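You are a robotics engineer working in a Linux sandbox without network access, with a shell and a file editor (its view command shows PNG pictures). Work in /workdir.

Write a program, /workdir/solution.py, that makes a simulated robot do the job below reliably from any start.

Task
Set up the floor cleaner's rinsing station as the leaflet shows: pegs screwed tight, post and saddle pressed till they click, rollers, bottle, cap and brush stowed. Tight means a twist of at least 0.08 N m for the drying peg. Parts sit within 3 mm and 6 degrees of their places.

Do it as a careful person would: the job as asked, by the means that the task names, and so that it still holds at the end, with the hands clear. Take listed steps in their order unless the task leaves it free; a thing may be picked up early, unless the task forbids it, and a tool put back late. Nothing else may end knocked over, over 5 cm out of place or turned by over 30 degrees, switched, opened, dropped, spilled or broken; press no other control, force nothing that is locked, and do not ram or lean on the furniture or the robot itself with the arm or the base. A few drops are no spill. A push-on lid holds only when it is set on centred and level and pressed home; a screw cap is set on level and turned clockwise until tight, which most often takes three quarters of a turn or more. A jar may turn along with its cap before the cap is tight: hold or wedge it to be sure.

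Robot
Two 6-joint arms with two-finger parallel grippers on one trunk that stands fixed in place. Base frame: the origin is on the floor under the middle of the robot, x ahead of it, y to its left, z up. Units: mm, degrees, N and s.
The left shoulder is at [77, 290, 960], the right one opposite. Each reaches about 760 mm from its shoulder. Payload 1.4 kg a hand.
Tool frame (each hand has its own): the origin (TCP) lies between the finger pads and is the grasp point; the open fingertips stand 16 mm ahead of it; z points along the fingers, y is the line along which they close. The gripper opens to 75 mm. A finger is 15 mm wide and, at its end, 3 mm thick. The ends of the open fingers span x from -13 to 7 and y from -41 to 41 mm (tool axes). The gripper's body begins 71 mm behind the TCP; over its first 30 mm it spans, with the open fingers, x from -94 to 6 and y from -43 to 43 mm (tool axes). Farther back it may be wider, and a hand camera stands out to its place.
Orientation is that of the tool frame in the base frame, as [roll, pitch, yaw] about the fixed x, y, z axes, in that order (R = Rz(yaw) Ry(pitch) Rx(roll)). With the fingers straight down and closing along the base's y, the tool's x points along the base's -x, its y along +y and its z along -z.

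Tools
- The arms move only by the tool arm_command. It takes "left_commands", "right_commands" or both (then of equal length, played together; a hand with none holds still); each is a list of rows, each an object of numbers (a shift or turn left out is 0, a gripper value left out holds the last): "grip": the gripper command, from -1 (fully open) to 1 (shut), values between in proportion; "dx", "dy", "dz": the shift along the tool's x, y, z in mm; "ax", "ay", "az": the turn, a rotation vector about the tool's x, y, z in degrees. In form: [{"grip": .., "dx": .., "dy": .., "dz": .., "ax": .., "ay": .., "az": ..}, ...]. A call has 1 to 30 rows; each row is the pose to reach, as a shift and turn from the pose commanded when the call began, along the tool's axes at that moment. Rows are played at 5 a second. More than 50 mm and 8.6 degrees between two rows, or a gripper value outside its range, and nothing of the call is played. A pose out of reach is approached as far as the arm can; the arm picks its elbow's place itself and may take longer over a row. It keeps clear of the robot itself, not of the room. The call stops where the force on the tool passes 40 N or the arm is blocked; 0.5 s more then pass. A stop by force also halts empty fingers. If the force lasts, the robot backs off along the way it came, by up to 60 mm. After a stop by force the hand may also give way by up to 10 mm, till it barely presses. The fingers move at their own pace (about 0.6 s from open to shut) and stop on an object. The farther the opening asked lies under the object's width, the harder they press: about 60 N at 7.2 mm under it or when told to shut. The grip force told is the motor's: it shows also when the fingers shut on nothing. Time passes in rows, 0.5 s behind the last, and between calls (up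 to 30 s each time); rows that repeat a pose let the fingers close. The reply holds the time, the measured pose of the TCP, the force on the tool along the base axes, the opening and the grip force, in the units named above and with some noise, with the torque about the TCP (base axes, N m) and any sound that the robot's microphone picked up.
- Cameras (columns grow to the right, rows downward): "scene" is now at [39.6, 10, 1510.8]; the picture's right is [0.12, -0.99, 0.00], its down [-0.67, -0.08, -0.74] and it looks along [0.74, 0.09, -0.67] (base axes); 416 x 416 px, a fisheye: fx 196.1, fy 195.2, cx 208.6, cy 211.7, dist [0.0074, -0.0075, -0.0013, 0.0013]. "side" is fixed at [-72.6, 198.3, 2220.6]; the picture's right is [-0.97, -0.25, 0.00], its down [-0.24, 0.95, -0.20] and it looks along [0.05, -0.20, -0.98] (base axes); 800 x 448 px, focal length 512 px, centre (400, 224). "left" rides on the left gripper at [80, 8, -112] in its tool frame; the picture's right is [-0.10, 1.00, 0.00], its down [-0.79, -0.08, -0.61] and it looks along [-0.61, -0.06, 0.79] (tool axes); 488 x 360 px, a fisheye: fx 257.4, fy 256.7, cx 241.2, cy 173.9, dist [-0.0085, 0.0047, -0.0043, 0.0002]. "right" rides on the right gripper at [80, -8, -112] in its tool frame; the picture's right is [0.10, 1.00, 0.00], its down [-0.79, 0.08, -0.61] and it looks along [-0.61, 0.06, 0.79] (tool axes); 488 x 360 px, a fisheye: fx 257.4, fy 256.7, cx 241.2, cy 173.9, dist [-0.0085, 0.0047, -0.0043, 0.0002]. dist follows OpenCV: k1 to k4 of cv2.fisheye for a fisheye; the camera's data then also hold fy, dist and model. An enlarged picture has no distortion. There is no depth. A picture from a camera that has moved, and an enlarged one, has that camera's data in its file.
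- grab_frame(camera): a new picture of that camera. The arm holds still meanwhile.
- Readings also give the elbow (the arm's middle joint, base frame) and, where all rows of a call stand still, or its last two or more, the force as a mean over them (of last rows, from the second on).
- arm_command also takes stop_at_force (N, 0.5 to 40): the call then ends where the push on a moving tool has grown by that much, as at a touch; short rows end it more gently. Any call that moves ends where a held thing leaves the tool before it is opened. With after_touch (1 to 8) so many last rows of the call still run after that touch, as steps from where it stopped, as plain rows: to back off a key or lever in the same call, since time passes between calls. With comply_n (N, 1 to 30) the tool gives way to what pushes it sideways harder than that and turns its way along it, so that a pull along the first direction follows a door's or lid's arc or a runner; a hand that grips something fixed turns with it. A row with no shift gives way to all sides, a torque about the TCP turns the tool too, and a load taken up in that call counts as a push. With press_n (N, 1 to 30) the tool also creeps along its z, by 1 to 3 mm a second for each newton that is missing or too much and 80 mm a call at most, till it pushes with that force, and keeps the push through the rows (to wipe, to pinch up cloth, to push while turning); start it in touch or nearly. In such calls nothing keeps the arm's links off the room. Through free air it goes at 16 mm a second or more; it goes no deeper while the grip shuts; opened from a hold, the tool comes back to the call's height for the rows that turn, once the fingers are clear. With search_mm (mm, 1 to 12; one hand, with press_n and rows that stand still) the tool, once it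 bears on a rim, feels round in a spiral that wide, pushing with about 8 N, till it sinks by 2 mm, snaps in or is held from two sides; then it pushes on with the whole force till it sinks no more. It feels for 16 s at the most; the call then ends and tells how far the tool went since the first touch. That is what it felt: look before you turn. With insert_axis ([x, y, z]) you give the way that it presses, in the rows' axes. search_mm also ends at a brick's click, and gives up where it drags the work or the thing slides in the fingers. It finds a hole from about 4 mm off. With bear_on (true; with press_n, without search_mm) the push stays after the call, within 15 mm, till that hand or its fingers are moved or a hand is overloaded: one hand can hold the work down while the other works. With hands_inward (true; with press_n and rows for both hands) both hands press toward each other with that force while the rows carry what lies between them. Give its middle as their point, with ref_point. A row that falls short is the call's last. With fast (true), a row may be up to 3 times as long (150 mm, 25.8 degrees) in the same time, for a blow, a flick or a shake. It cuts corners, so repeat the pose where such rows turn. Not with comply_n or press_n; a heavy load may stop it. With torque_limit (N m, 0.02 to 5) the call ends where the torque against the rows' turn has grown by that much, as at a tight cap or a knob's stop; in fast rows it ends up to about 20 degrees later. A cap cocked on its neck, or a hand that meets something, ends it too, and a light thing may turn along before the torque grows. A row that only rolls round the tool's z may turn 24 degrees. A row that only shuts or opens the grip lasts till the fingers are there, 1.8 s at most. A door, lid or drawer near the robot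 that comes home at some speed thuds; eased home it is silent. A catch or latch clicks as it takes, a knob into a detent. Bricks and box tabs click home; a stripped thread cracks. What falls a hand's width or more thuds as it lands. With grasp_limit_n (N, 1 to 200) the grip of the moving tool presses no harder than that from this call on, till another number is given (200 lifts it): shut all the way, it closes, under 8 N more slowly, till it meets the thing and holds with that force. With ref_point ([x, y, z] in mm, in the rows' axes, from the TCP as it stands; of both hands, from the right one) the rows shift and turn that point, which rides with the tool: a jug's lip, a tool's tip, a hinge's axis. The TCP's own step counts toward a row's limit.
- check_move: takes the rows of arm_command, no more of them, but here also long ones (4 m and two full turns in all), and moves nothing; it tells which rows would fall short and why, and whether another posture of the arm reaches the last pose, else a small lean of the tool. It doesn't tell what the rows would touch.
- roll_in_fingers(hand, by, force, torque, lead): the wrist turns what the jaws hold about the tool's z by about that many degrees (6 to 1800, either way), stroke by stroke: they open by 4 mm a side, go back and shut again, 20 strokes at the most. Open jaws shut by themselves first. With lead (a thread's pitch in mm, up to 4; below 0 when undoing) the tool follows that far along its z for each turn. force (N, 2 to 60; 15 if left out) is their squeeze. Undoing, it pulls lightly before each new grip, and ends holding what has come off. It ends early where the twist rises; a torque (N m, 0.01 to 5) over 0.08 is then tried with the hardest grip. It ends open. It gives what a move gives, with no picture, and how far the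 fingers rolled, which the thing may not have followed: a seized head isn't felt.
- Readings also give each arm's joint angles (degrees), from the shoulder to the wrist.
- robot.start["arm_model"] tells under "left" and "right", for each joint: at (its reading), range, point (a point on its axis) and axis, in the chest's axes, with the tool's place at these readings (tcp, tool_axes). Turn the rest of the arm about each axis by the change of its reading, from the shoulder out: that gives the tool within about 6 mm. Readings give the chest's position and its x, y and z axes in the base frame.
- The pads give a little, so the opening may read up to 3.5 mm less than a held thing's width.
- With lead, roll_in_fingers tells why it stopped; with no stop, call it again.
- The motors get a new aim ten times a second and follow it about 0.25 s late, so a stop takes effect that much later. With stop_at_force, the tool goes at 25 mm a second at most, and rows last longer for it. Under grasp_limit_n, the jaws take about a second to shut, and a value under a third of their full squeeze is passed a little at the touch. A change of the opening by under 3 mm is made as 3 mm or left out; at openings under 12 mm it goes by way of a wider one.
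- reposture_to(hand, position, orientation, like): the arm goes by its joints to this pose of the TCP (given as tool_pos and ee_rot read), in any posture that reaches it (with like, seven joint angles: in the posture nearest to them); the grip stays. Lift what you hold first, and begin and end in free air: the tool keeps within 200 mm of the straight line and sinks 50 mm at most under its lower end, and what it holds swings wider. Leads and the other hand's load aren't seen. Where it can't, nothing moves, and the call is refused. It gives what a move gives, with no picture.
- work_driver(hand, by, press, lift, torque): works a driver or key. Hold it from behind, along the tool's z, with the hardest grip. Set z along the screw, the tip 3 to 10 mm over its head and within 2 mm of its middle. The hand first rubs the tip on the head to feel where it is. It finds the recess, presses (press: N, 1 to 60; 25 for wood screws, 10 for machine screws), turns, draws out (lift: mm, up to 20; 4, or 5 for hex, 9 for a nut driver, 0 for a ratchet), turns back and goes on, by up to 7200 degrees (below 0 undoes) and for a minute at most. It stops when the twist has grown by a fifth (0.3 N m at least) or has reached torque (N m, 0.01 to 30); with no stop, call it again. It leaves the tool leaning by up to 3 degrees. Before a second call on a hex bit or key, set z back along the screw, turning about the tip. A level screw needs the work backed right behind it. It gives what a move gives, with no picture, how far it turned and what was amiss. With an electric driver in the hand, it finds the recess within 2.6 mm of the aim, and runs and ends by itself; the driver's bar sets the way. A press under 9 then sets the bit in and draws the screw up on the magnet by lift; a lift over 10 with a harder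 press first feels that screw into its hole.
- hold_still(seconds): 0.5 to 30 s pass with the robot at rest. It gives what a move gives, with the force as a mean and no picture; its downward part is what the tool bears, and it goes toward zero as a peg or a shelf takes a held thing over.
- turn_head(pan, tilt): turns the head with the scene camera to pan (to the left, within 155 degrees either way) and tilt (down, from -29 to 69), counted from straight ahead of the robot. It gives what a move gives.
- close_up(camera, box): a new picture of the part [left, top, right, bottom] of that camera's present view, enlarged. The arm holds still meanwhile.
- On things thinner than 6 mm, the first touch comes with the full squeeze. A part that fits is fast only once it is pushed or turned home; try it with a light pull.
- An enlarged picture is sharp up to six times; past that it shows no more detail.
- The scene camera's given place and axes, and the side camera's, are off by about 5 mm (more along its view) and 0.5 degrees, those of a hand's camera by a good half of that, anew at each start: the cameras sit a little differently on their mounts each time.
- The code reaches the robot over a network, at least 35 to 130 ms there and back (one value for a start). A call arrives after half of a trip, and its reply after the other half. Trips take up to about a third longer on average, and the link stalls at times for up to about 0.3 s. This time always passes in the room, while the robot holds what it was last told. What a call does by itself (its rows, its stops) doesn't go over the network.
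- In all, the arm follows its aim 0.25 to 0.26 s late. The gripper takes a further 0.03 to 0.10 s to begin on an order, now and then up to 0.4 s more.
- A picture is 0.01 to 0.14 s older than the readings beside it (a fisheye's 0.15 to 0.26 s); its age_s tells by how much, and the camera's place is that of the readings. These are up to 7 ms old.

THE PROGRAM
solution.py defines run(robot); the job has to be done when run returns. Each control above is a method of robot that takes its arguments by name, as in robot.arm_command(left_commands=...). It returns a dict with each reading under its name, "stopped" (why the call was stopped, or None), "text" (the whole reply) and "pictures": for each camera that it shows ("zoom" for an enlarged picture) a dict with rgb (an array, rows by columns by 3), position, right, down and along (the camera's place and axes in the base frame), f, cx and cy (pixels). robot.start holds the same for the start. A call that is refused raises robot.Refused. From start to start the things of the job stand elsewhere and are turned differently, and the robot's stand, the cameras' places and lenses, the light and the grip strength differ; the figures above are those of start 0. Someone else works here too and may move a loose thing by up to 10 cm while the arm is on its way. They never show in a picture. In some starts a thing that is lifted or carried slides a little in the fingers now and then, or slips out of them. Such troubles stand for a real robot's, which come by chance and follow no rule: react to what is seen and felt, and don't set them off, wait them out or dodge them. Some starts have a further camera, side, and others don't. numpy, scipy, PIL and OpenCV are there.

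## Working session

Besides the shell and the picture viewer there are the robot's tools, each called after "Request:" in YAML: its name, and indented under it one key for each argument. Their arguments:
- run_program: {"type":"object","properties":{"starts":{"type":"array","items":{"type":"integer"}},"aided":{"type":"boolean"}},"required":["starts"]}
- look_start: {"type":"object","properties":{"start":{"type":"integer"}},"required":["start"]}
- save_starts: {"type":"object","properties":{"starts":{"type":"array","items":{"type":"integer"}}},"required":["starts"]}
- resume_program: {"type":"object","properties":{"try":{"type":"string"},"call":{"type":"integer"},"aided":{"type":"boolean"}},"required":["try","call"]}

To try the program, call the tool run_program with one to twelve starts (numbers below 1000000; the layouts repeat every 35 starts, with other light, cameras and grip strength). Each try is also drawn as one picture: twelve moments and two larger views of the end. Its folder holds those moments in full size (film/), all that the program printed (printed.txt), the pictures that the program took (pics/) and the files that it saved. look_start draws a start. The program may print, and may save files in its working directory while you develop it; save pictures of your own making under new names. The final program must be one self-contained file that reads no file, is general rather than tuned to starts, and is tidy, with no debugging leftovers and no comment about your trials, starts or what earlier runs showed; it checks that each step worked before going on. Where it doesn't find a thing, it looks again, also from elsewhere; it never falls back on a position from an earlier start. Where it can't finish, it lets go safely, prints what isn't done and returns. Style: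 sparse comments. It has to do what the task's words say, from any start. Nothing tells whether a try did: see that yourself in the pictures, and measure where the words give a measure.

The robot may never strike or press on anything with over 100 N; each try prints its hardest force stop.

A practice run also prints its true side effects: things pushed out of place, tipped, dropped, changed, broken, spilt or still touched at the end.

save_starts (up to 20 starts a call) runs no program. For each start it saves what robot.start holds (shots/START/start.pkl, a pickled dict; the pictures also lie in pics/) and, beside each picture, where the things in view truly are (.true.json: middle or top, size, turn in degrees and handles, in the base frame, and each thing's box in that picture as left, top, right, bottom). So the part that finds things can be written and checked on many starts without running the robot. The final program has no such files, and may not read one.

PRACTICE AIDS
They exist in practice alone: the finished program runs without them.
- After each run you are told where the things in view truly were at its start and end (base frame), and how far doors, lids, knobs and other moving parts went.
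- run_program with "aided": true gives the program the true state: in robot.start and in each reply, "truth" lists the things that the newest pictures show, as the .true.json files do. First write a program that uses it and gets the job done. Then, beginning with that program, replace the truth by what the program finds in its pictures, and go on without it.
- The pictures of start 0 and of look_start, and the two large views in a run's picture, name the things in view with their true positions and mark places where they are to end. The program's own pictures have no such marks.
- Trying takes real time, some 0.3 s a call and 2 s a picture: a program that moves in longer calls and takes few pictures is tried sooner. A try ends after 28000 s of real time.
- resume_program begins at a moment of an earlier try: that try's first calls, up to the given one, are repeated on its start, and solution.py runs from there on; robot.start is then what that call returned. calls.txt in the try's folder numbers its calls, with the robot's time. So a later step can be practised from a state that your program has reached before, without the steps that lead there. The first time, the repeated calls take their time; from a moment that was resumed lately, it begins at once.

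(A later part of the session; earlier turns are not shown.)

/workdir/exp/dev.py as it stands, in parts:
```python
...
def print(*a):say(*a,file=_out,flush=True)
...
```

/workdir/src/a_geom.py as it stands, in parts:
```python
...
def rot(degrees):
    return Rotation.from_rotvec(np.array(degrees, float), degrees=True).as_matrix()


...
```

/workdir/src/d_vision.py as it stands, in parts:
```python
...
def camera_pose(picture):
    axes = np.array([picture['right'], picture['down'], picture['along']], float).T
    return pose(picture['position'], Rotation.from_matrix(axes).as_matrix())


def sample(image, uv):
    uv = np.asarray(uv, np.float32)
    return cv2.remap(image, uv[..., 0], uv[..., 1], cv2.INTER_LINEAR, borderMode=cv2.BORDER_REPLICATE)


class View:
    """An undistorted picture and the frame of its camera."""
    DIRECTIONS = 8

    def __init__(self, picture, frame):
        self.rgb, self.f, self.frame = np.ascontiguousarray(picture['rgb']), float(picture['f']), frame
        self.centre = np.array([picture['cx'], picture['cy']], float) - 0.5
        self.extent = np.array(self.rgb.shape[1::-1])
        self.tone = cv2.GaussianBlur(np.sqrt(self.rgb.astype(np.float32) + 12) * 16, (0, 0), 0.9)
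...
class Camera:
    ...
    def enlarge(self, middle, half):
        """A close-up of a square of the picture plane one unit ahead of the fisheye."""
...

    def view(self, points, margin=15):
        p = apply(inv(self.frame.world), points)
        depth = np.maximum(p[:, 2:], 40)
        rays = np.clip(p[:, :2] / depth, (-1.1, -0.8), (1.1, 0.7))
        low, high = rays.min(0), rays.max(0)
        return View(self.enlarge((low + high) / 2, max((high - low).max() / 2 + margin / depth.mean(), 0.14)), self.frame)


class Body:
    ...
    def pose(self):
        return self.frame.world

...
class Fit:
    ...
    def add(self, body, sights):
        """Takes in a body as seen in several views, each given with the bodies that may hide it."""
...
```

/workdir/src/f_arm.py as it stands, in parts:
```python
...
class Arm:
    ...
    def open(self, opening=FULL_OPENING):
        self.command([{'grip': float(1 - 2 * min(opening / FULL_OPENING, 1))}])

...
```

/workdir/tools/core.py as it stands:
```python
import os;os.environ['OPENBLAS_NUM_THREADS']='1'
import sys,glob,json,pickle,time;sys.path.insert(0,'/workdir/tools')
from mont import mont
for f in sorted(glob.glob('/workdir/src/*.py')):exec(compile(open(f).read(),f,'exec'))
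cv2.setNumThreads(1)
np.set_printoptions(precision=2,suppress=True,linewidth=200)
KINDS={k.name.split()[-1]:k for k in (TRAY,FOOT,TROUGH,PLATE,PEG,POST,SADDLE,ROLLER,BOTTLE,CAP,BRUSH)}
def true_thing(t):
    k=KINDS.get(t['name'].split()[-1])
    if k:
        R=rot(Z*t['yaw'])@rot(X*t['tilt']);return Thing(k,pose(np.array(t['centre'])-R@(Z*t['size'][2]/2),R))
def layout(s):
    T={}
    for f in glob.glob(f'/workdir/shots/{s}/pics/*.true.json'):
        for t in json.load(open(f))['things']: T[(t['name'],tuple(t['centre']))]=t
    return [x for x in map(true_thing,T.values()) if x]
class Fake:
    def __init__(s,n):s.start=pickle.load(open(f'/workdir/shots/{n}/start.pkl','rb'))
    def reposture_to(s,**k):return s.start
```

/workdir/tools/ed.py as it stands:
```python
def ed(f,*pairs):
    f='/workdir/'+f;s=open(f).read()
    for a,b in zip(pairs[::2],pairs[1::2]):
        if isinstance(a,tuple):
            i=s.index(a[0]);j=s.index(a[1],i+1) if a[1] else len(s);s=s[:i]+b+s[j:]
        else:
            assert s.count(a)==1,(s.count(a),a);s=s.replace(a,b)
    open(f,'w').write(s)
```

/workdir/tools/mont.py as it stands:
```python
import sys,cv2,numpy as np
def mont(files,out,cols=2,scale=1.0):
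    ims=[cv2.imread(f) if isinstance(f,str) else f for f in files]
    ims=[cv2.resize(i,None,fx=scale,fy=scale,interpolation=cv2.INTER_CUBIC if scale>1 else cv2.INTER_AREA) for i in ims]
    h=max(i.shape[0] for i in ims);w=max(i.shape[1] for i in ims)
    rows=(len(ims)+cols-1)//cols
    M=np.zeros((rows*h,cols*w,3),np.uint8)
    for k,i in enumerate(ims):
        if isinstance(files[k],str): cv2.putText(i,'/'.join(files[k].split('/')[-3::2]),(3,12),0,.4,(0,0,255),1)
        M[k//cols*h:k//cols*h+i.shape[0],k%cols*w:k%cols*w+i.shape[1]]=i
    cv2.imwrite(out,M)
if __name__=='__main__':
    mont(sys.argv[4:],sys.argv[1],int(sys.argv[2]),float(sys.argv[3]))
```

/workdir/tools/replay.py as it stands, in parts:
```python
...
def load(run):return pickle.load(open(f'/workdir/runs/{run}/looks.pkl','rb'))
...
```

View /workdir/start0/pics/000_scene.png

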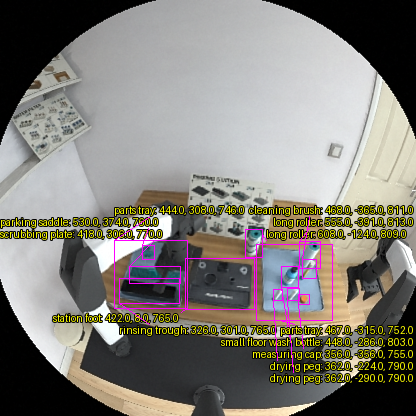

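```bash
cd /workdir; cut -c1-210 runs/013_start0/dev.txt
```

```text
   [4] left joints allow a turn about the tool's z of: [130.0, -120.0]
   [5] right joints allow a turn about the tool's z of: [120.0, -130.0]
   [6] taken: 
station foot 0.6553535461425781 [-2.91  2.25  6.53  0.25  0.41  0.39]
tray 0.567646861076355 [-4.85  0.68  2.47  0.4   0.16  0.27]
tray 0.47255492210388184 [-5.88  4.37  3.67  0.18  0.14  0.18]
   [18] left_mean force: [0.41, 0.4, 0.91]
   [18] right_mean force: [0.43, -0.45, 0.57]
 look0 [22] t17 r foot ok foH62 foS61 d [-0.2, -0.5, -0.0, -0.0, -0.0, -0.2] arm [-6.0, 3.4, 0.4] 1.0 host [] cpu0.1
 look1 [25] t20 r foot ok foH59 foS64 d [-0.0, 0.1, -0.0, 0.0, -0.0, -0.0] arm [1.0, -3.3, 2.2] 1.3 host [] cpu0.1
 look2 [28] t22 r foot ok foH61 foS65 d [-0.0, -0.1, 0.0, 0.0, -0.0, 0.0] arm [-0.1, -0.9, -0.0] 0.2 host [] cpu0.1
 look3 [31] t25 r foot ok foH63 foS69 d [-0.1, 0.1, 0.0, 0.0, -0.0, 0.1] arm [1.0, 1.1, -2.0] 0.2 host [] cpu0.1
 look4 [34] t29 r foot ok foH62 foS64 d [0.1, -0.0, 0.0, -0.0, -0.0, -0.1] arm [-0.1, -0.6, 0.9] 0.5 host [] cpu0.1
 look5 [37] t31 r foot ok foH63 foS65 d [-0.0, 0.0, 0.0, 0.0, -0.0, 0.0] arm [1.5, -1.1, 0.0] 0.3 host [] cpu0.1
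 look6 [40] t34 r foot ok foH57 foS72 d [-0.0, -0.1, -0.0, 0.0, -0.0, 0.0] arm [-0.4, 0.9, -1.9] 0.3 host [] cpu0.1
[-7.98  0.18  3.7  -0.28 -0.1  -0.   -0.75  0.08  0.36 -1.68  1.51  1.01  0.19 -0.09 -0.31  0.18 -0.2  -0.  ]
 look7 [46] t48 l foot ok foH64 foS65 d [0.1, 0.1, 0.0, -0.0, -0.0, 0.0] arm [2.1, 1.0, -0.0] 3.2 host [] cpu0.1
 look8 [49] t50 l foot ok foH61 foS64 d [-0.0, 0.0, 0.0, -0.0, -0.0, -0.0] arm [0.6, -1.8, -1.0] 0.1 host [] cpu0.1
 look9 [52] t52 l foot ok foH53 foS67 d [-0.0, 0.3, -0.0, 0.0, -0.0, 0.0] arm [0.7, 1.6, -1.3] 0.5 host [] cpu0.1
 look10 [55] t57 l foot ok foH64 foS65 d [0.1, -0.2, -0.0, -0.0, -0.0, 0.0] arm [-2.7, -0.2, -0.4] 0.4 host [] cpu0.1
 look11 [58] t60 l foot ok foH57 foS65 d [-0.0, -0.0, 0.0, 0.0, -0.0, 0.0] arm [0.4, -0.5, -1.2] 0.3 host [] cpu0.1
 look12 [61] t63 l foot ok foH65 foS66 d [-0.1, 0.0, -0.0, 0.0, 0.0, -0.1] arm [0.1, 0.5, 0.3] 0.4 host [] cpu0.1
 look13 [64] t65 l foot ok foH63 foS69 d [0.2, 0.2, 0.0, -0.0, -0.0, -0.0] arm [-0.3, 0.2, -0.3] 0.4 host [] cpu0.1
[ 3.72 -1.11  3.09  0.32 -0.27 -0.   -0.25  0.09  0.79  0.18  0.64 -3.23  0.46  0.06 -0.16  0.07 -0.1   0.04]
STEP 1 rinsing trough 65
 look14 [70] t81 l trough ok trH49 trS58 d [1.0, -1.0, -0.4, -0.4, 0.1, -0.2] arm [1.4, -0.2, 1.0] 0.3 host [] cpu0.1
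 look15 [86] t98 l trough* ok foH62 foS62 foW50 trH58 trS59 trW54 d [1.8, 0.0, -1.0, 0.1, 0.2, -0.1] arm [1.1, 0.3, -0.9] 0.3 host [0.3] cpu0.4
 look16 [91] t101 l trough* ok foH60 foS63 foW49 trH60 trS57 trW60 d [1.0, -0.1, 0.3, -0.0, 0.2, 0.0] arm [-0.4, -0.2, 0.4] 0.0 host [0.4] cpu0.5
   level 0 height 0.8 [-0.51 -0.8   0.8  -0.08 -0.4  -0.14] [ 2.5  -1.    1.4  -0.14  0.07 -0.07]
   level -3 height 0.6 [-0.31 -0.8   3.6  -0.08 -0.4  -0.14] [-1.6   0.5   1.3  -0.23  0.07 -0.02]
 look17 [99] t109 l trough ok foH66 foS62 foW54 trH50 trS64 trW60 d [-2.6, -0.1, -1.1, -0.3, -0.1, -0.1] arm [-1.1, -1.4, -1.3] 0.2 host [0.1] cpu0.3
   SEATED rinsing trough [-1.75 -0.27 -0.5 ] [-0.06  0.16]
STEP 2 scrubbing plate 99
 look18 [103] t115 l plate ok plH70 plS75 d [0.8, -1.0, 0.0, 0.1, -0.2, 0.0] arm [1.0, -0.9, 0.6] 0.6 host [] cpu0.1
 look19 [116] t130 l plate* ok foH63 foS64 foW52 trH60 trS49 trW55 plH72 plS57 plW66 d [1.9, 0.1, -0.5, 0.1, -0.2, 0.3] arm [-1.3, 0.3, -0.4] 0.4 host [0.4, 0.4] cpu0.6
 look20 [124] t135 l plate* ok foH61 foS63 foW49 trH76 trS49 trW62 plH71 plS53 plW68 d [-0.1, -0.1, 0.2, 0.2, -0.1, 0.1] arm [0.2, 0.4, 0.3] 0.1 host [0.3, 0.7] cpu0.7
   level 28 height 32.6 [ 0.31 -0.41  4.61 -0.25 -0.37 -0.03] [ 0.8   0.   -0.1   0.01  0.02 -0.02]
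   wiggled, height 33.1
 look21 [135] t148 l plate* ok foH64 foS63 foW52 trS48 trW53 plH70 plS59 plW64 d [0.2, 0.1, -0.5, -0.1, 0.0, -0.1] arm [0.0, 0.1, -0.3] 0.2 host [0.1, 0.7] cpu0.6
 look22 [140] t151 l plate* ok foH57 foS61 foW54 trH63 trS46 trW50 plH71 plS57 plW66 d [-0.0, -0.1, 0.1, 0.1, -0.1, 0.1] arm [0.1, 0.3, -0.3] 0.2 host [0.5, 0.8] cpu0.6
   level 28 height 30.4 [ 0.28 -1.9   2.4   0.07  0.13  0.09] [ 1.1  -1.4  -0.4   0.    0.   -0.03]
   level -3 height 0.1 [-0.18 -0.77  3.09  0.07  0.13  0.19] [-1.    1.3   0.5  -0.07 -0.01 -0.01]
 look23 [150] t162 l plate ok foH65 foS63 foW57 trH59 trS57 trW64 plH64 plS69 plW56 d [0.3, 0.7, 0.3, -0.5, 0.2, 0.5] arm [0.6, 0.7, 0.5] 0.2 host [0.2, 1.2] cpu0.4
   SEATED scrubbing plate [ 1.57 -0.32  1.32] [-0.  -0.2]
STEP 3 drying peg 150
 look24 [155] t170 r peg ok peH63 peS61 d [-1.2, 0.0, 0.0, -0.3, -0.1, -0.7] arm [0.9, 0.8, -0.6] 0.1 host [] cpu0.1
 look25 [171] t188 r peg* ok foH75 foS64 foW69 peH69 peS54 peW75 d [-0.0, -0.3, -0.3, 0.2, 0.5, -0.3] arm [-2.0, -0.4, -2.0] 0.4 host [0.3] cpu0.4
 look26 [178] t192 r peg* ok foH74 foS61 foW69 peH68 peS62 peW67 d [0.0, 0.0, -0.1, 0.0, 0.0, -0.0] arm [-0.2, 0.2, -0.1] 0.1 host [0.1] cpu0.4
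   level 2 height 6.2 [ 0.09  0.39  4.17  0.39 -0.48 -0.08] [-0.3  -1.2   1.9  -0.14  0.08 -0.03]
   level -3 height 5.9 [-0.11  0.69  8.87  0.39 -0.48 -0.08] [-0.5  -1.4   2.3  -0.16  0.11  0.  ]
   stroke 0 -50 [-0.12  0.79  3.31 -0.05 -0.3   0.19] [-3.   -4.9  -0.1  -0.03 -0.08  0.06] 16.9 
   stroke 45 -50 [-0.24  0.47 -0.11  0.21  0.37  0.71] [-2.   -3.   -0.2  -0.03 -0.1   0.04] 17.1 
   stroke 45 -50 [-0.12  1.01  6.52  0.14 -0.81 -0.01] [-3.2  -5.3  -0.5   0.06 -0.1   0.06] 17.1 
   stroke 45 -50 [ 1.09  1.06  1.68  0.25 -0.13  0.47] [-6.3  -7.7   2.4  -0.09  0.07  0.03] 17.1 
   stroke 45 -50 [ 0.59  0.76  0.52 -0.05 -0.2   0.2 ] [-2.9  -4.6  -0.2  -0.11  0.03  0.07] 17.1 
   stroke 45 -50 [0.68 0.86 1.07 0.19 0.08 0.4 ] [-3.9  -3.6  -0.4   0.   -0.08  0.05] 17.1 
   stroke 45 -50 [0.38 0.97 1.37 0.12 0.18 0.54] [-4.3  -6.1   1.   -0.11  0.08  0.07] 17.1 
   stroke 45 -50 [ 0.89  0.97  1.12 -0.02  0.2   0.2 ] [-7.   -9.2   0.3   0.15 -0.05  0.07] 17.1 
   stroke 45 -50 [ 0.08  1.07  1.44  0.04 -0.01  0.47] [-2.3  -3.4   1.6   0.03  0.05  0.06] 17.1 
   stroke 45 -50 [ 0.08  1.47 -0.77 -0.01  0.49  0.4 ] [3.3  3.1  0.6  0.02 0.05 0.13] 17.1 
   stroke 45 -50 [0.98 0.66 1.38 0.13 0.27 0.64] [-2.3  -2.5   0.8  -0.11 -0.03  0.03] 17.1 
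   stroke 45 -50 [-0.82  1.28  3.15 -0.01 -0.82  0.76] [-6.   -8.3  -0.4   0.01 -0.02  0.27] 17.1 
   stroke 45 -50 [-2.16  0.46 -1.74 -0.38  0.78  1.49] [-3.   -5.   -0.2   0.09  0.07  0.18] 16.9 
   stroke 45 -50 [-2.14  0.97 -1.49 -0.32  0.3   0.84] [-3.7  -4.9  -0.1  -0.04  0.    0.2 ] 17.1 
 look27 [268] t384 r peg ok foH67 foS62 foW68 peH70 peS66 peW66 d [0.7, 0.1, -5.3, 0.1, -0.7, -1.9] arm [-0.4, 1.1, -0.3] 0.3 host [0.8] cpu0.3
   SEATED drying peg [-0.18 -0.13  0.23] [-0.01  0.18]
STEP 4 drying peg 268
 look28 [272] t389 r peg ok peH65 peS65 d [-0.4, -0.2, 0.1, -0.1, -0.1, -0.2] arm [1.5, 0.5, 1.7] 0.3 host [] cpu0.1
 look29 [288] t404 r peg* ok foH63 foS63 foW71 peH65 peS68 peW56 d [-0.0, -0.2, 0.1, 0.2, 0.4, 0.4] arm [-0.5, -0.7, -0.2] 0.2 host [0.6] cpu0.4
 look30 [292] t406 r peg* ok foH65 foS63 foW72 peH66 peS66 peW57 d [0.1, -0.0, -0.1, 0.1, 0.0, 0.3] arm [0.1, -0.7, 0.1] 0.1 host [0.3] cpu0.5
   level 2 height 6.4 [ 0.19 -0.78  4.36  0.19 -0.4  -0.17] [-0.3   0.2   3.   -0.06  0.   -0.04]
   level -3 height 6.2 [ 0.18 -0.67  9.15  0.11 -0.44 -0.2 ] [-1.4   0.7   5.5  -0.05  0.08  0.01]
   stroke 0 -50 [ 0.86 -0.68  2.88 -0.2  -0.19 -0.08] [-4.2  -2.9   0.7   0.18 -0.12  0.06] 16.8 
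   stroke 50 -50 [ 0.97  0.1   1.08 -0.13 -0.01  0.12] [-2.   -2.4   1.2   0.09 -0.09  0.02] 17.3 
   stroke 50 -50 [ 1.47 -0.3   1.98 -0.2  -0.19  0.02] [-2.4  -2.4   0.4   0.02 -0.06  0.04] 17.1 
   stroke 50 -50 [ 1.27 -0.21  1.71 -0.03 -0.28  0.4 ] [ 4.2   2.1   2.9  -0.07  0.16  0.07] 17.1 
   stroke 50 -50 [ 1.57 -0.11  0.88 -0.21 -0.2   0.22] [5.7  1.9  1.7  0.16 0.13 0.11] 17.1 
   stroke 50 -50 [ 1.77 -0.31  2.1  -0.08 -0.15  0.26] [-0.4  -1.5   0.9   0.05  0.05  0.03] 17.1 
   stroke 50 -50 [ 1.38 -0.01  0.87 -0.18  0.11  0.29] [ 1.4  -0.4   0.4   0.11 -0.06  0.02] 17.1 
   stroke 50 -50 [ 1.78 -0.42  1.82  0.16 -0.03  0.24] [-1.8  -1.2   0.7   0.03 -0.02  0.08] 17.1 
   stroke 50 -50 [ 1.08 -0.21  1.   -0.05 -0.06  0.36] [-1.   -2.    1.9   0.06  0.01  0.03] 17.1 
   stroke 50 -50 [ 1.88 -0.42  1.81  0.04 -0.09  0.1 ] [ 4.2   2.    0.3   0.01 -0.02  0.05] 17.1 
   stroke 50 -50 [ 0.17 -0.1  -0.41 -0.08 -0.14  0.26] [-1.2  -1.1  -0.1   0.02  0.07  0.03] 17.1 
   stroke 50 -50 [-0.52  0.59 -0.73 -0.28  0.11  1.46] [3.6  1.3  0.1  0.1  0.   0.24] 17.1 
   stroke 50 -50 [ 1.27 -2.02  2.42 -0.16 -0.36  0.86] [-5.9  -4.1   0.1  -0.03 -0.07  0.12] 17.1 
   stroke 50 -50 [ 4.08 -1.15  3.63 -0.35 -0.84  1.36] [-0.8  -2.3   0.4  -0.01 -0.05  0.17] 17.1 
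 look31 [371] t590 r peg ok foH62 foS63 foW70 peH67 peS69 peW66 d [0.1, -0.3, -5.4, -0.4, -0.7, 0.2] arm [-0.3, 1.0, -0.4] 0.2 host [0.5] cpu0.2
   SEATED drying peg [-0.21 -0.16  0.21] [0.19 0.13]
STEP 5 parking post 371
 look32 [376] t604 l post ok poH74 poS68 d [0.8, -1.6, -0.2, -0.2, 0.1, -0.8] arm [-0.3, -2.0, -0.8] 0.6 host [] cpu0.1
 look33 [389] t621 l post* ok trH66 trS65 poH69 poS76 d [-0.8, 0.1, -0.6, -0.2, -0.3, -0.2] arm [1.0, -3.5, 0.8] 0.3 host [0.5] cpu0.3
 look34 [395] t625 l post* ok trH61 trS61 poH66 poS67 d [-0.1, -0.1, 0.1, 0.1, -0.0, 0.3] arm [0.4, -0.9, -0.2] 0.1 host [0.7] cpu0.3
   level -3 height 0.4 [-0.08  0.39  3.66  0.16 -0.04 -0.04] [-1.7  -0.1   4.9  -0.32  0.02 -0.05]
 look35 [403] t633 l post ok poH69 poS67 d [0.7, 0.7, -0.1, -0.3, -0.0, 0.2] arm [0.3, 1.0, -0.4] 0.2 host [] cpu0.1
 look36 [407] t640 l post ok poH72 poS70 d [-0.3, -0.4, 0.1, -0.1, 0.0, 0.1] arm [3.7, -2.9, -0.1] 0.3 host [] cpu0.1
 look37 [423] t661 l post* ok foH59 foS62 foW56 poH70 poW70 d [1.1, -0.2, 0.1, -0.2, -0.2, -0.0] arm [-2.1, 0.8, -0.7] 0.3 host [0.4] cpu0.5
 look38 [428] t664 l post* ok foH69 foS61 foW54 poH68 poW66 d [-0.1, 0.1, 0.2, -0.1, -0.1, -0.1] arm [-0.7, -0.4, 0.8] 0.1 host [0.0] cpu0.4
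   level 14 height 20.7 [ 0.61 -0.22  6.62 -0.18 -0.35  0.15] [-2.1   1.4   3.7   0.03  0.28 -0.05]
   wiggled, height 12.2
   level -3 height 1.0 [-0.85 -1.39  3.97 -0.21 -0.06  0.15] [-2.8   0.4   2.2   0.09  0.26 -0.08]
   press 6 [-1.97  1.37  8.48  0.13  0.24 -0.01] [487.43   1.65 756.7 ] [-0.5  -0.29] 
   press 12 [-2.6   2.37 12.38  0.02  0.14  0.05] [486.98   2.72 754.48] [-0.75 -0.91] 
   [437] heard: snap
   press 18 [-1.88 -0.11 20.47  0.07  0.57  0.  ] [485.13   7.11 748.6 ] [-0.25 -0.87] 
   press 23 [ 0.99 -1.03 23.02  0.24  0.45  0.2 ] [482.87   5.66 743.74] [-0.54 -1.03] 
   press 27 [-0.7   0.06 26.94  0.11  0.52  0.14] [481.92   6.78 740.96] [-0.33 -1.27] 
   [440] stops so far: 1
   [440] stopped in row 6 (left hand): the arm was blocked; the commanded pose is now the measured one
   [440] STOPPED stopped in row 6 (left hand): the arm was blocked; the commanded pose is now the measured one
TROUBLE the left arm was stopped: stopped in row 6 (left hand): the arm was blocked; the commanded pose is now the measured one
```

View /workdir/runs/013_start3/film.png

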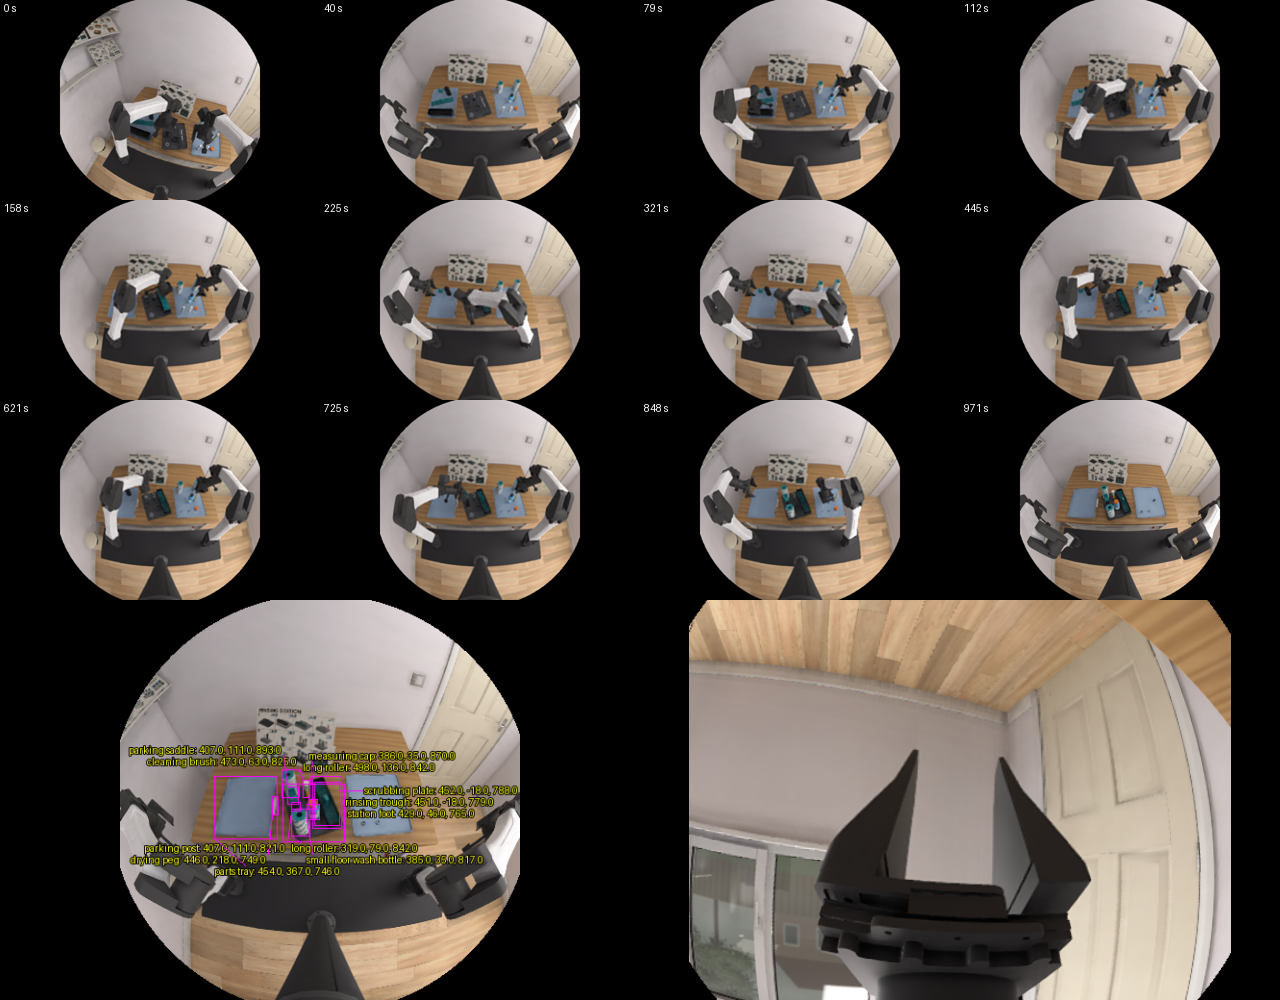

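```bash
cd /workdir; sed -n '/STEP 1 /,$p' runs/013_start3/dev.txt | cut -c1-190
```

```text
STEP 1 rinsing trough 65
 look14 [70] t76 l trough ok trH62 trS52 d [1.0, -2.2, -0.4, -0.1, 0.1, 0.1] arm [-0.2, -0.0, 2.0] 0.3 host [] cpu0.1
 look15 [88] t96 l trough* ok foH60 foS55 foW55 trH66 trS59 trW55 d [-5.1, -0.0, 0.3, 0.3, -0.6, -0.3] arm [-0.6, 1.8, -1.8] 0.1 host [0.7] cpu0.5
 look16 [96] t102 l trough* ok foH61 foS54 foW55 trH67 trS66 trW68 d [-0.1, -0.1, 0.3, -0.1, 0.1, 0.0] arm [-0.9, -1.0, 0.5] 0.1 host [0.4] cpu0.5
   level 0 height 5.5 [ 0.5   0.18  5.48 -0.27 -0.29  0.09] [-0.3   0.8  -1.1  -0.02  0.03  0.04]
   wiggled, height 5.9
 look17 [111] t118 l trough* ok foH59 foS54 foW60 trH67 trS57 trW55 d [-0.0, 0.1, -0.2, -0.0, 0.0, 0.0] arm [0.8, 0.7, 0.0] 0.1 host [0.3] cpu0.4
 look18 [119] t123 l trough* ok foH59 foS54 foW55 trH66 trS65 trW68 d [0.4, -0.1, 0.0, 0.1, 0.1, -0.0] arm [-0.2, -0.4, -0.4] 0.1 host [0.3] cpu0.4
   level 0 height 4.3 [ 1.26  0.94  4.28 -0.01 -0.39 -0.15] [ 0.2  -0.7  -0.5  -0.01  0.03  0.09]
   wiggled, height 1.5
   level -3 height 0.6 [ 0.43 -0.42  3.57 -0.01 -0.39 -0.05] [-0.2   0.4  -0.8   0.    0.03  0.02]
 look19 [130] t136 l trough ok foH67 foS57 foW52 trH61 trS58 trW69 d [0.3, 1.3, -0.7, -0.8, 0.3, 0.0] arm [0.5, 1.2, -0.2] 0.2 host [0.3] cpu0.3
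   SEATED rinsing trough [ 0.69  0.38 -0.1 ] [-0.36  0.85]
STEP 2 scrubbing plate 130
 look20 [134] t141 l plate ok plH80 plS71 d [0.6, -1.9, -0.1, -0.1, -0.5, 0.4] arm [-0.5, -5.5, -1.1] 0.7 host [] cpu0.1
 look21 [148] t158 l plate* ok foH62 foS58 foW55 trH53 trS45 trW69 plH54 plS53 plW69 d [-0.5, -0.2, 0.4, -0.1, 2.4, 0.2] arm [2.2, 1.2, 0.8] 0.4 host [0.1, 0.8] cpu0.7
 look22 [153] t161 l plate* ok foH65 foS55 foW55 trH60 trS55 trW69 plH56 plS64 plW67 d [-0.0, 0.0, -0.1, 0.1, -0.1, 0.0] arm [-0.1, -0.4, -0.4] 0.2 host [0.4, 0.2] cpu0.7
   level 28 height 25.9 [-1.69  0.17 -2.13  0.11  0.01  0.05] [-3.5   2.3   0.1  -0.01  0.03 -0.05]
   level -3 height 0.3 [0.02 0.24 3.33 0.17 0.13 0.11] [ 1.3  -1.6   3.4   0.14  0.22 -0.01]
 look23 [165] t173 l plate ok foH64 foS56 foW56 trH71 trS54 trW70 plH44 plS56 plW73 d [0.4, -0.9, -0.1, 1.6, -0.4, -0.5] arm [0.2, -0.2, 0.4] 0.2 host [0.3, 0.2] cpu0.4
   SEATED scrubbing plate [-0.8  -0.13  0.3 ] [-0.24 -0.72]
STEP 3 drying peg 165
 look24 [170] t181 r peg ok peH69 peS61 d [1.1, 0.0, 0.1, -0.2, -0.1, 0.1] arm [0.7, 3.1, -1.2] 0.4 host [] cpu0.1
 look25 [186] t198 r peg* ok foH61 foS61 foW68 peH66 peS61 peW55 d [0.1, 0.0, 0.4, 0.0, -0.1, -0.1] arm [1.2, -3.0, -0.8] 0.5 host [0.8] cpu0.4
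 look26 [193] t203 r peg* ok foH62 foS61 foW71 peH64 peS74 peW53 d [0.0, 0.0, 0.0, 0.0, 0.1, -0.1] arm [0.7, -0.5, -0.4] 0.1 host [0.1] cpu0.4
   level 2 height 10.0 [ 0.61  1.58  7.93  0.56 -0.13  0.  ] [-0.4  -2.9   2.4   0.02 -0.02  0.  ]
   level -3 height 9.8 [ 0.21  1.58 12.73  0.56 -0.13  0.  ] [ 0.9   1.    5.9  -0.03 -0.02  0.01]
   stroke 0 -50 [ 0.39  1.23  4.5   0.31 -0.27 -0.02] [-3.2  -7.6  -0.5   0.07 -0.01  0.05] 16.6 
   [199] heard: thud, thud, thud
   stroke 50 -50 [-0.18 -0.72  0.93  0.14 -0.4  -0.19] [-1.9  -2.3  -0.6  -0.01  0.04  0.  ] 0.0 
   stroke 50 -50 [ 0.33 -0.42  0.87  0.07 -0.01 -0.18] [-1.5  -2.    0.2   0.04  0.01  0.05] 0.0 
   stroke 50 -50 [-1.19  0.1   1.47 -0.01 -0.12 -0.02] [ 4.1   4.7   0.   -0.08  0.05  0.06] 0.0 
   stroke 50 -50 [-0.09  0.19  0.91 -0.07 -0.34 -0.05] [-0.3  -2.1   0.6   0.01  0.04  0.06] 0.0 
   stroke 50 -50 [ 0.42 -0.22  0.71  0.03 -0.32 -0.12] [-1.5  -2.   -0.1   0.03  0.01 -0.03] 0.0 
   stroke 50 -50 [-0.99  1.39  0.54  0.24  0.12 -0.02] [-1.6  -2.   -0.4   0.03  0.03  0.04] 0.0 
   stroke 50 -50 [ 1.31  0.88  0.1   0.   -0.22 -0.02] [ 1.4   2.   -0.4   0.03  0.01  0.01] 0.0 
   stroke 50 -50 [ 0.31 -1.21  2.67  0.08 -0.61 -0.13] [-0.1  -1.8   0.4   0.07  0.02 -0.02] 0.0 
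   stroke 50 -50 [ 0.52 -0.42  0.87 -0.22 -0.06 -0.08] [-1.2  -2.4  -0.5   0.02  0.01  0.08] 0.0 
   stroke 50 -50 [ 1.52 -0.02  1.07 -0.22 -0.06 -0.08] [ 0.8   0.4   0.2   0.01  0.   -0.01] 0.0 
   stroke 50 -50 [ 1.13 -0.83  0.86 -0.14  0.06 -0.25] [-1.6  -2.4  -0.1   0.04  0.04  0.04] 0.0 
   stroke 50 -50 [ 0.63 -1.03  0.44 -0.36  0.12 -0.01] [-1.2  -2.8   0.2   0.02  0.03  0.03] 0.0 
   stroke 50 -50 [ 1.63 -0.73  0.98 -0.23 -0.06 -0.08] [-1.1  -2.8  -0.6   0.04 -0.03  0.05] 0.0 
 look27 [273] t393 r peg NO foH64 foS66 foW72 peH5 peS7 peW12 d [0.0, 0.0, 0.0, 0.0, 0.0, 0.0] arm [-2.1, 0.3, 1.2] 0.4 host [0.0] cpu0.2
   SEATED drying peg [-0.95  1.03  8.53] [ 0.48 -0.24]
STEP 4 drying peg 273
 look28 [278] t404 l peg ok peH72 peS67 d [0.6, -0.3, 0.2, 0.2, 0.1, 0.2] arm [3.4, 2.3, -0.8] 0.4 host [] cpu0.1
 look29 [300] t432 l peg* ok foH73 foS61 foW66 peH71 peS68 peW77 d [-2.2, -0.1, -0.3, -0.0, -0.1, 0.2] arm [-1.8, -2.6, 0.8] 0.5 host [0.5] cpu0.5
 look30 [305] t434 l peg* ok foH72 foS61 foW66 peH69 peS69 peW79 d [-0.1, -0.0, 0.1, 0.0, 0.1, 0.1] arm [-0.1, -1.3, -0.7] 0.2 host [0.1] cpu0.5
   level 2 height 10.1 [ 2.    0.38  8.11 -0.33 -0.19  0.21] [-1.9   0.5   2.7   0.06  0.07  0.02]
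   level -3 height 9.7 [ 2.    0.48 12.71 -0.41 -0.16  0.16] [-0.6   0.1   5.6   0.04  0.05  0.01]
   stroke 0 -50 [ 2.38 -0.66  5.08 -0.6  -0.65 -0.3 ] [-3.2  -0.5  -1.4   0.   -0.05  0.01] 16.9 
   stroke 50 -50 [-0.56 -2.5   0.2  -0.05  0.13 -0.31] [ 2.   -1.2   0.   -0.05 -0.01  0.03] 0.0 
   stroke 50 -50 [ 0.86 -0.25  4.58 -0.63 -0.84 -0.1 ] [ 5.   -1.7  -0.4   0.    0.08  0.04] 0.0 
   stroke 50 -50 [-0.05 -1.6   0.9   0.15 -0.07 -0.16] [ 5.4  -1.3  -0.5   0.03  0.05  0.06] 0.0 
   stroke 50 -50 [ 0.95  0.77 -0.18 -0.02  0.33 -0.11] [-3.7  -0.3   0.    0.01 -0.06  0.09] 0.0 
   stroke 50 -50 [ 0.35 -0.02  0.21  0.01  0.25 -0.16] [-3.8   0.3   0.4   0.01 -0.06  0.06] 0.0 
   stroke 50 -50 [ 0.04 -0.51 -0.39  0.01  0.25 -0.06] [-3.2  -0.1  -0.5   0.   -0.08  0.04] 0.0 
   stroke 50 -50 [-0.37 -0.89 -0.59  0.29  0.36  0.34] [-2.2   0.3   0.    0.    0.01  0.01] 0.0 
   stroke 50 -50 [ 1.15  0.09 -0.29  0.2   0.05 -0.21] [-4.5   0.4  -1.    0.02 -0.06  0.04] 0.0 
   stroke 50 -50 [-0.27 -0.21 -0.58  0.07  0.37  0.09] [-5.9   1.2  -0.1  -0.04 -0.02  0.02] 0.0 
   stroke 50 -50 [ 0.54  0.08  0.11 -0.27  0.14 -0.06] [-2.6   0.5   0.   -0.02 -0.01  0.  ] 0.0 
   stroke 50 -50 [-0.06 -0.71  0.51 -0.11  0.01 -0.06] [-0.3  -1.    0.2   0.    0.01  0.03] 0.0 
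   stroke 50 -50 [-0.36 -1.51  0.21 -0.11  0.29 -0.21] [ 6.2  -0.9   0.3  -0.05  0.08  0.  ] 0.0 
   stroke 50 -50 [-0.66 -1.2  -0.48  0.29  0.36 -0.36] [-2.3  -0.2  -0.2   0.02 -0.02  0.04] 0.0 
 look31 [384] t624 l peg NO foH74 foS63 foW65 peH7 peS5 peW17 d [0.0, 0.0, 0.0, 0.0, 0.0, 0.0] arm [-0.3, 1.4, 0.6] 0.4 host [0.0] cpu0.3
   SEATED drying peg [ 1.31 -0.31  8.88] [-0.39  0.04]
STEP 5 parking post 384
 look32 [388] t629 l post ok poH76 poS69 d [-0.4, -1.5, -0.6, -0.1, -0.2, 0.3] arm [-1.9, -2.8, -0.7] 0.3 host [] cpu0.1
 look33 [407] t647 l post* ok foH61 foS60 foW65 poH69 poS63 poW72 d [-0.1, -0.6, -0.5, 1.4, 0.2, 1.1] arm [2.6, -0.9, 0.8] 0.3 host [0.4] cpu0.5
 look34 [414] t652 l post* ok foH65 foS59 foW64 poH65 poS49 poW68 d [0.0, 0.0, 0.0, -0.2, 0.0, -0.5] arm [1.1, 1.1, 0.1] 0.3 host [0.2] cpu0.5
   level 14 height 10.9 [-1.06  0.04 -3.09  0.07  0.06 -0.18] [-0.5   0.3   0.4   0.01  0.03  0.01]
   level -3 height 0.8 [-0.55 -0.07  3.75  0.01 -0.07 -0.15] [ 0.4   0.5   5.6   0.04  0.09 -0.08]
   press 6 [ 1.03 -0.69  4.32 -0.01  0.09  0.03] [408.42 111.46 758.84] [-0.06  0.01] 
   press 12 [-1.24  1.52 12.75  0.03  0.09 -0.03] [407.25 110.82 757.44] [ 0.1  -0.15] 
   press 18 [ 0.52  0.26 20.22  0.03  0.18 -0.16] [406.42 112.66 755.25] [ 0.36 -0.04] 
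   press 23 [-1.94  0.67 23.53  0.    0.   -0.01] [406.2  113.95 754.75] [ 0.44 -0.22] 
   press 27 [ 0.06  0.25 26.4   0.05  0.11 -0.1 ] [400.37 115.55 749.26] [ 1.43 -0.69] 
   press 31 [ 2.12  0.07 32.69  0.01  0.43 -0.09] [398.96 115.75 747.96] [ 1.56 -0.75] 
 look35 [430] t673 l post ok foH65 foS57 foW62 poH70 poS44 poW69 d [-0.7, -1.3, -0.1, 0.1, -0.0, 0.3] arm [-1.2, -1.3, -1.0] 0.2 host [0.1] cpu0.3
   SEATED parking post [ 0.03  0.03 -0.13] [-0.06  0.38]
STEP 6 parking saddle 430
 look36 [435] t682 l saddle ok saH77 saS53 d [-0.3, -2.7, -0.6, -0.0, 0.0, -0.1] arm [-2.2, -4.2, -0.5] 0.5 host [] cpu0.1
 look37 [443] t693 l saddle* ok trH63 trS72 saH67 saS54 d [-1.0, 0.1, 0.0, -0.3, 0.1, -0.5] arm [6.3, 0.4, 0.3] 0.3 host [2.0] cpu0.3
 look38 [446] t695 l saddle* ok trH63 trS68 saH65 saS55 d [0.0, 0.0, -0.1, -0.1, -0.0, -0.1] arm [0.5, -0.5, 0.2] 0.1 host [0.1] cpu0.3
   level -3 height -0.0 [ 1.13  0.57  3.    0.15 -0.34  0.11] [-0.9  -0.2   1.7   0.02  0.07  0.  ]
 look39 [456] t703 l saddle ok saH79 saS57 d [0.8, 0.5, -0.1, 0.1, 0.0, 0.3] arm [-0.7, -0.3, -0.0] 0.2 host [] cpu0.1
 look40 [461] t708 l saddle ok saH69 saS55 d [0.2, 0.2, -0.0, -0.0, 0.0, -0.1] arm [2.0, -1.9, 0.9] 0.4 host [] cpu0.1
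 look41 [476] t726 l saddle* ok foH63 foS59 poH65 poS60 poW70 saH65 saS52 saW66 d [2.1, -0.0, -0.2, -0.2, 0.2, -0.1] arm [-0.9, 0.5, -2.7] 0.2 host [0.6, 0.3] cpu0.6
 look42 [481] t728 l saddle* ok foH63 foS60 poH69 poS60 poW71 saH67 saS55 saW65 d [0.0, -0.1, 0.0, 0.1, 0.1, 0.1] arm [0.4, 0.2, -0.1] 0.2 host [0.1, 0.2] cpu0.6
   level 4.5 height 3.1 [-0.68 -0.76 -1.37 -0.14  0.02  0.01] [-0.1   1.3   1.1  -0.05  0.03 -0.03]
   level -3 height 1.5 [-0.3   0.13  4.43 -0.47 -0.23  0.08] [-1.9   3.4   6.7   0.24  0.13  0.1 ]
   press 6 [-1.2  -0.13  3.7   0.12  0.   -0.01] [408.38 112.36 869.87] [-0.01  0.54] 
   press 12 [-1.39  1.09 14.86  0.36  0.    0.12] [407.3  113.17 866.88] [0.11 0.37] 
   press 18 [-1.77  1.09 19.64  0.27  0.18 -0.03] [406.55 113.41 865.18] [0.2  0.53] 
   press 23 [-0.6   0.66 22.82  0.25  0.25 -0.27] [402.65 114.49 858.99] [1.09 0.63] 
   press 27 [-2.83  0.7  27.97  0.32 -0.04  0.05] [402.17 114.29 857.71] [1.22 0.81] 
   press 31 [ 0.6   1.97 31.57 -0.09  0.16 -0.16] [400.7  112.98 856.44] [0.95 1.23] 
 look43 [497] t749 l saddle ok foH65 foS61 poH74 poS65 poW79 saH60 saS56 saW65 d [0.8, -0.1, 0.2, 3.1, 0.4, -0.3] arm [0.1, -1.0, -0.3] 0.3 host [0.1, 0.2] cpu0.4
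   SEATED parking saddle [ 0.22 -0.5   0.52] [ 0.21 -0.21]
STEP 7 roller 497
 look44 [502] t756 r roller ok roH55 roS55 d [1.2, 0.4, -0.1, -0.4, 0.4, -0.3] arm [-1.8, -0.3, 0.6] 0.3 host [] cpu0.1
 look45 [517] t773 r roller* ok foH56 foS64 foW64 peS17 peW11 roH58 roS76 roW57 d [-0.4, -0.4, -1.2, 0.4, -0.3, -0.2] arm [-1.2, 1.1, -3.0] 0.3 host [0.6, 0.4] cpu0.8
 look46 [524] t778 r roller* ok foH56 foS62 foW65 peS21 peW11 roH59 roS77 roW54 d [0.0, 0.0, -0.1, 0.0, -0.0, -0.1] arm [1.8, -1.0, -0.7] 0.3 host [0.4, 0.3] cpu0.8
   level 70 height 70.6 [-0.55  0.75  0.64  0.14  0.05  0.01] [ 0.6   0.9  -0.9  -0.04  0.01  0.  ]
   level -3 height -3.9 [-1.87  1.79 -0.86 -0.07  0.11  0.26] [-2.3  -3.7  -0.7  -0.01  0.04  0.06]
 look47 [533] t790 r roller ok foH56 foS58 foW68 roH58 roS81 roW52 d [-1.1, -0.0, -4.7, -0.7, -0.5, 0.1] arm [0.1, -0.7, 2.1] 0.2 host [0.2, 0.0] cpu0.4
   SEATED roller [-2.05  0.97 -8.58] [0.05 0.26]
STEP 8 roller 533
 look48 [538] t796 r roller ok roH61 roS63 d [1.0, -0.2, -0.0, 0.0, 0.2, 0.4] arm [-0.5, 3.5, -0.4] 0.4 host [] cpu0.1
 look49 [557] t817 r roller* ok foS63 foW63 peS6 peW11 roH57 roS78 roW67 d [-0.9, 0.5, 0.4, -0.5, -0.1, -0.2] arm [-1.2, -0.4, -2.5] 0.3 host [0.7, 0.1] cpu0.6
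 look50 [565] t822 r roller* ok foS62 foW61 peW12 roH58 roS77 roW65 d [-0.1, 0.0, 0.2, -0.3, 0.2, -0.3] arm [1.9, -1.6, -0.7] 0.2 host [0.6, 0.3] cpu0.6
   level 70 height 69.1 [-0.5   0.57 -0.87 -0.06 -0.03 -0.  ] [ 3.3   1.5  -0.8  -0.01  0.06  0.04]
   level -3 height 0.9 [-0.82  0.89  3.88  0.29 -0.39  0.02] [ 0.9   0.6  -1.1  -0.02  0.03  0.03]
 look51 [576] t835 r roller ok foS58 foW63 roH59 roS78 roW58 d [0.9, -1.0, -10.5, -0.1, 1.0, 0.1] arm [-1.7, 0.5, 2.0] 0.2 host [0.7, 0.0] cpu0.3
   SEATED roller [ 0.12  0.32 -9.54] [0.13 0.19]
STEP 9 bottle 576
 look52 [581] t842 r bottle ok boH80 boS67 d [-0.1, 0.2, 0.2, -0.2, -0.0, 0.6] arm [1.4, 4.2, -1.5] 0.6 host [] cpu0.1
 look53 [598] t864 r bottle* ok foH52 foS49 foW65 boH66 boS62 boW61 d [0.5, 0.3, 1.3, -0.1, 0.2, -0.0] arm [0.3, 2.6, 0.5] 0.5 host [1.0] cpu0.4
 look54 [604] t867 r bottle* ok foH51 foS50 foW65 boH67 boS63 boW61 d [-0.1, 0.0, 0.2, -0.0, 0.1, 0.0] arm [0.6, -0.3, 1.0] 0.1 host [0.2] cpu0.5
   level 8 height 13.3 [ 0.08  1.2   5.29  0.13 -0.27 -0.1 ] [-2.4  -1.8  -0.4  -0.01  0.03  0.  ]
   wiggled, height 8.1
   level -3 height 0.2 [ 0.6   1.7   3.16  0.02 -0.11  0.08] [-0.4  -0.2  -1.1  -0.03  0.   -0.01]
 look55 [617] t882 r bottle ok foH48 foS48 foW68 boH74 boS61 boW59 d [-0.5, -0.1, -0.2, -0.3, 0.2, -0.5] arm [-0.6, 0.5, -1.4] 0.4 host [0.2] cpu0.2
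   SEATED bottle [ 0.57  1.03 -0.02] [-0.01  0.35]
STEP 10 measuring cap 617
 look56 [622] t888 r cap ok caH80 caS72 d [0.7, 0.2, -0.1, -0.2, -0.1, 0.6] arm [0.1, 2.4, 0.1] 0.3 host [] cpu0.1
 look57 [641] t908 r cap* ok foH53 foS50 foW68 boH65 boS69 boW61 caH66 caS79 caW70 d [0.5, 0.1, 1.1, -0.1, 0.3, 0.1] arm [1.4, -0.3, 0.0] 0.3 host [0.5, 0.2] cpu0.6
 look58 [646] t911 r cap* ok foH53 foS52 foW69 boH66 boS70 boW61 caH66 caS77 caW64 d [0.0, -0.1, -0.1, 0.0, -0.0, 0.0] arm [1.4, -1.1, 0.3] 0.2 host [0.2, 0.1] cpu0.6
   level 9 height 12.0 [-0.17 -0.35  2.95  0.17 -0.15  0.01] [ 1.2   1.   -0.1  -0.03  0.01 -0.01]
   level -3 height 0.8 [ 0.58  0.55  3.75  0.18 -0.15  0.01] [ 0.6   0.9   1.9  -0.07 -0.01  0.  ]
 look59 [655] t920 r cap ok foH56 foS52 foW71 boH63 boS69 boW67 caH72 caS67 caW67 d [-0.1, -0.0, 0.4, 0.4, -0.4, 0.1] arm [-1.1, 1.0, -0.6] 0.2 host [0.1, 0.1] cpu0.3
   SEATED measuring cap [0.6  0.93 1.25] [-0.28 -0.25]
STEP 11 brush 655
 look60 [659] t925 r brush ok brH61 brS56 d [3.3, -1.2, -0.1, -0.1, 0.0, 0.1] arm [-0.0, 0.8, 0.9] 0.3 host [] cpu0.1
 look61 [674] t942 r brush* ok foH60 foS51 foW68 brH69 brS73 brW66 d [0.6, 0.2, -0.7, -0.1, -0.8, -0.1] arm [-0.1, -2.3, -1.9] 0.3 host [0.7] cpu0.5
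 look62 [679] t944 r brush* ok foH60 foS52 foW70 brH66 brS74 brW67 d [0.1, 0.1, -0.2, 0.0, -0.0, -0.1] arm [0.8, -0.9, 0.9] 0.2 host [0.2] cpu0.5
   level 22 height 28.3 [ 1.13  2.91  6.29  0.44 -0.64  0.03] [-2.1  -2.    1.6   0.01  0.02  0.01]
   wiggled, height 24.1
   level -3 height 0.5 [ 0.49  1.23  3.5   0.25 -0.41 -0.18] [-0.8  -1.2   1.3  -0.04  0.02 -0.01]
 look63 [692] t960 r brush ok foH66 foS50 foW67 brH58 brS68 brW58 d [0.4, -0.1, -1.1, -0.6, 1.1, 0.1] arm [-0.2, 0.6, 0.1] 0.3 host [0.2] cpu0.2
   SEATED brush [ 0.87  0.4  -0.6 ] [0.45 0.69]
```

```bash
cd /workdir; PYTHONPATH=tools python3 - <<'E'
from ed import ed
ed('src/d_vision.py','''    def view(self, points, margin=15):''','''    def mosaic(self, columns, rows, pitch):
        """One wide, sharp view joined from a grid of close-ups."""
        cells = list(itertools.product(range(columns), range(rows)))
        tiles = [self.enlarge((np.add(cell, 0.5) - (columns / 2, rows / 2)) * pitch, 0.55 * pitch) for cell in cells]
        return View(joined(tiles, self.frame.world, self.extent.min() / pitch, (columns * pitch, rows * pitch)), self.frame)

    def view(self, points, margin=15):''',
'''class View:''','''def joined(tiles, camera, f, span):
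    """Pictures taken from one place, redrawn as one picture along the camera's axes."""
    extent = np.rint(np.multiply(span, f)).astype(int)
    rays = np.dstack([*np.meshgrid(*(np.arange(n) + 0.5 - n / 2 for n in extent)), np.full(extent[::-1], f)])
    total, weights = 0.0, 1e-9
    for tile in tiles:
        p = rays @ (camera[:3, :3].T @ camera_pose(tile)[:3, :3])
        uv = p[..., :2] / np.maximum(p[..., 2:], 1) * tile['f'] + (tile['cx'], tile['cy'])
        inset = np.minimum(uv, tile['rgb'].shape[1::-1] - uv).min(2, keepdims=True)
        weight = np.maximum(inset, 0) + 1e-3 * np.exp(np.minimum(inset, 0) / 8)
        total, weights = total + weight * sample(np.ascontiguousarray(tile['rgb']), uv - 0.5), weights + weight
    return {'rgb': np.rint(total / weights).astype(np.uint8), 'f': f, 'cx': extent[0] / 2, 'cy': extent[1] / 2}


class View:''')
E
cat > /tmp/m.py <<'E'
import sys;sys.path.insert(0,'/workdir/tools')
from core import *
ims=[]
for r in ('013_start0','013_start3'):
    tiles,things=pickle.load(open(f'/workdir/runs/{r}/tiles.pkl','rb'))
    print([(t['rgb'].shape,round(t['f'])) for t in tiles],tiles[0]['position'])
    C=pose(tiles[0]['position'],rot(Y*60)@np.array([[0,0,1],[-1,0,0],[0,-1,0.]]))
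    t0=time.time();p=joined(tiles,C,416/.48,(1.92,.96));print(time.time()-t0)
    ims.append(p['rgb'][...,::-1])
mont(ims,'/workdir/v/a.png',1,.8)
E
python3 /tmp/m.py
```

```text
[((416, 416, 3), 792), ((416, 416, 3), 801), ((416, 416, 3), 797), ((416, 416, 3), 797), ((416, 416, 3), 797), ((416, 416, 3), 798), ((416, 416, 3), 792), ((416, 416, 3), 802)] [  22.4   -0.1 1486.4]
1.0456101894378662
[((416, 416, 3), 792), ((416, 416, 3), 801), ((416, 416, 3), 797), ((416, 416, 3), 797), ((416, 416, 3), 797), ((416, 416, 3), 798), ((416, 416, 3), 792), ((416, 416, 3), 802)] [  22.6    0.1 1486.6]
0.8905384540557861
```

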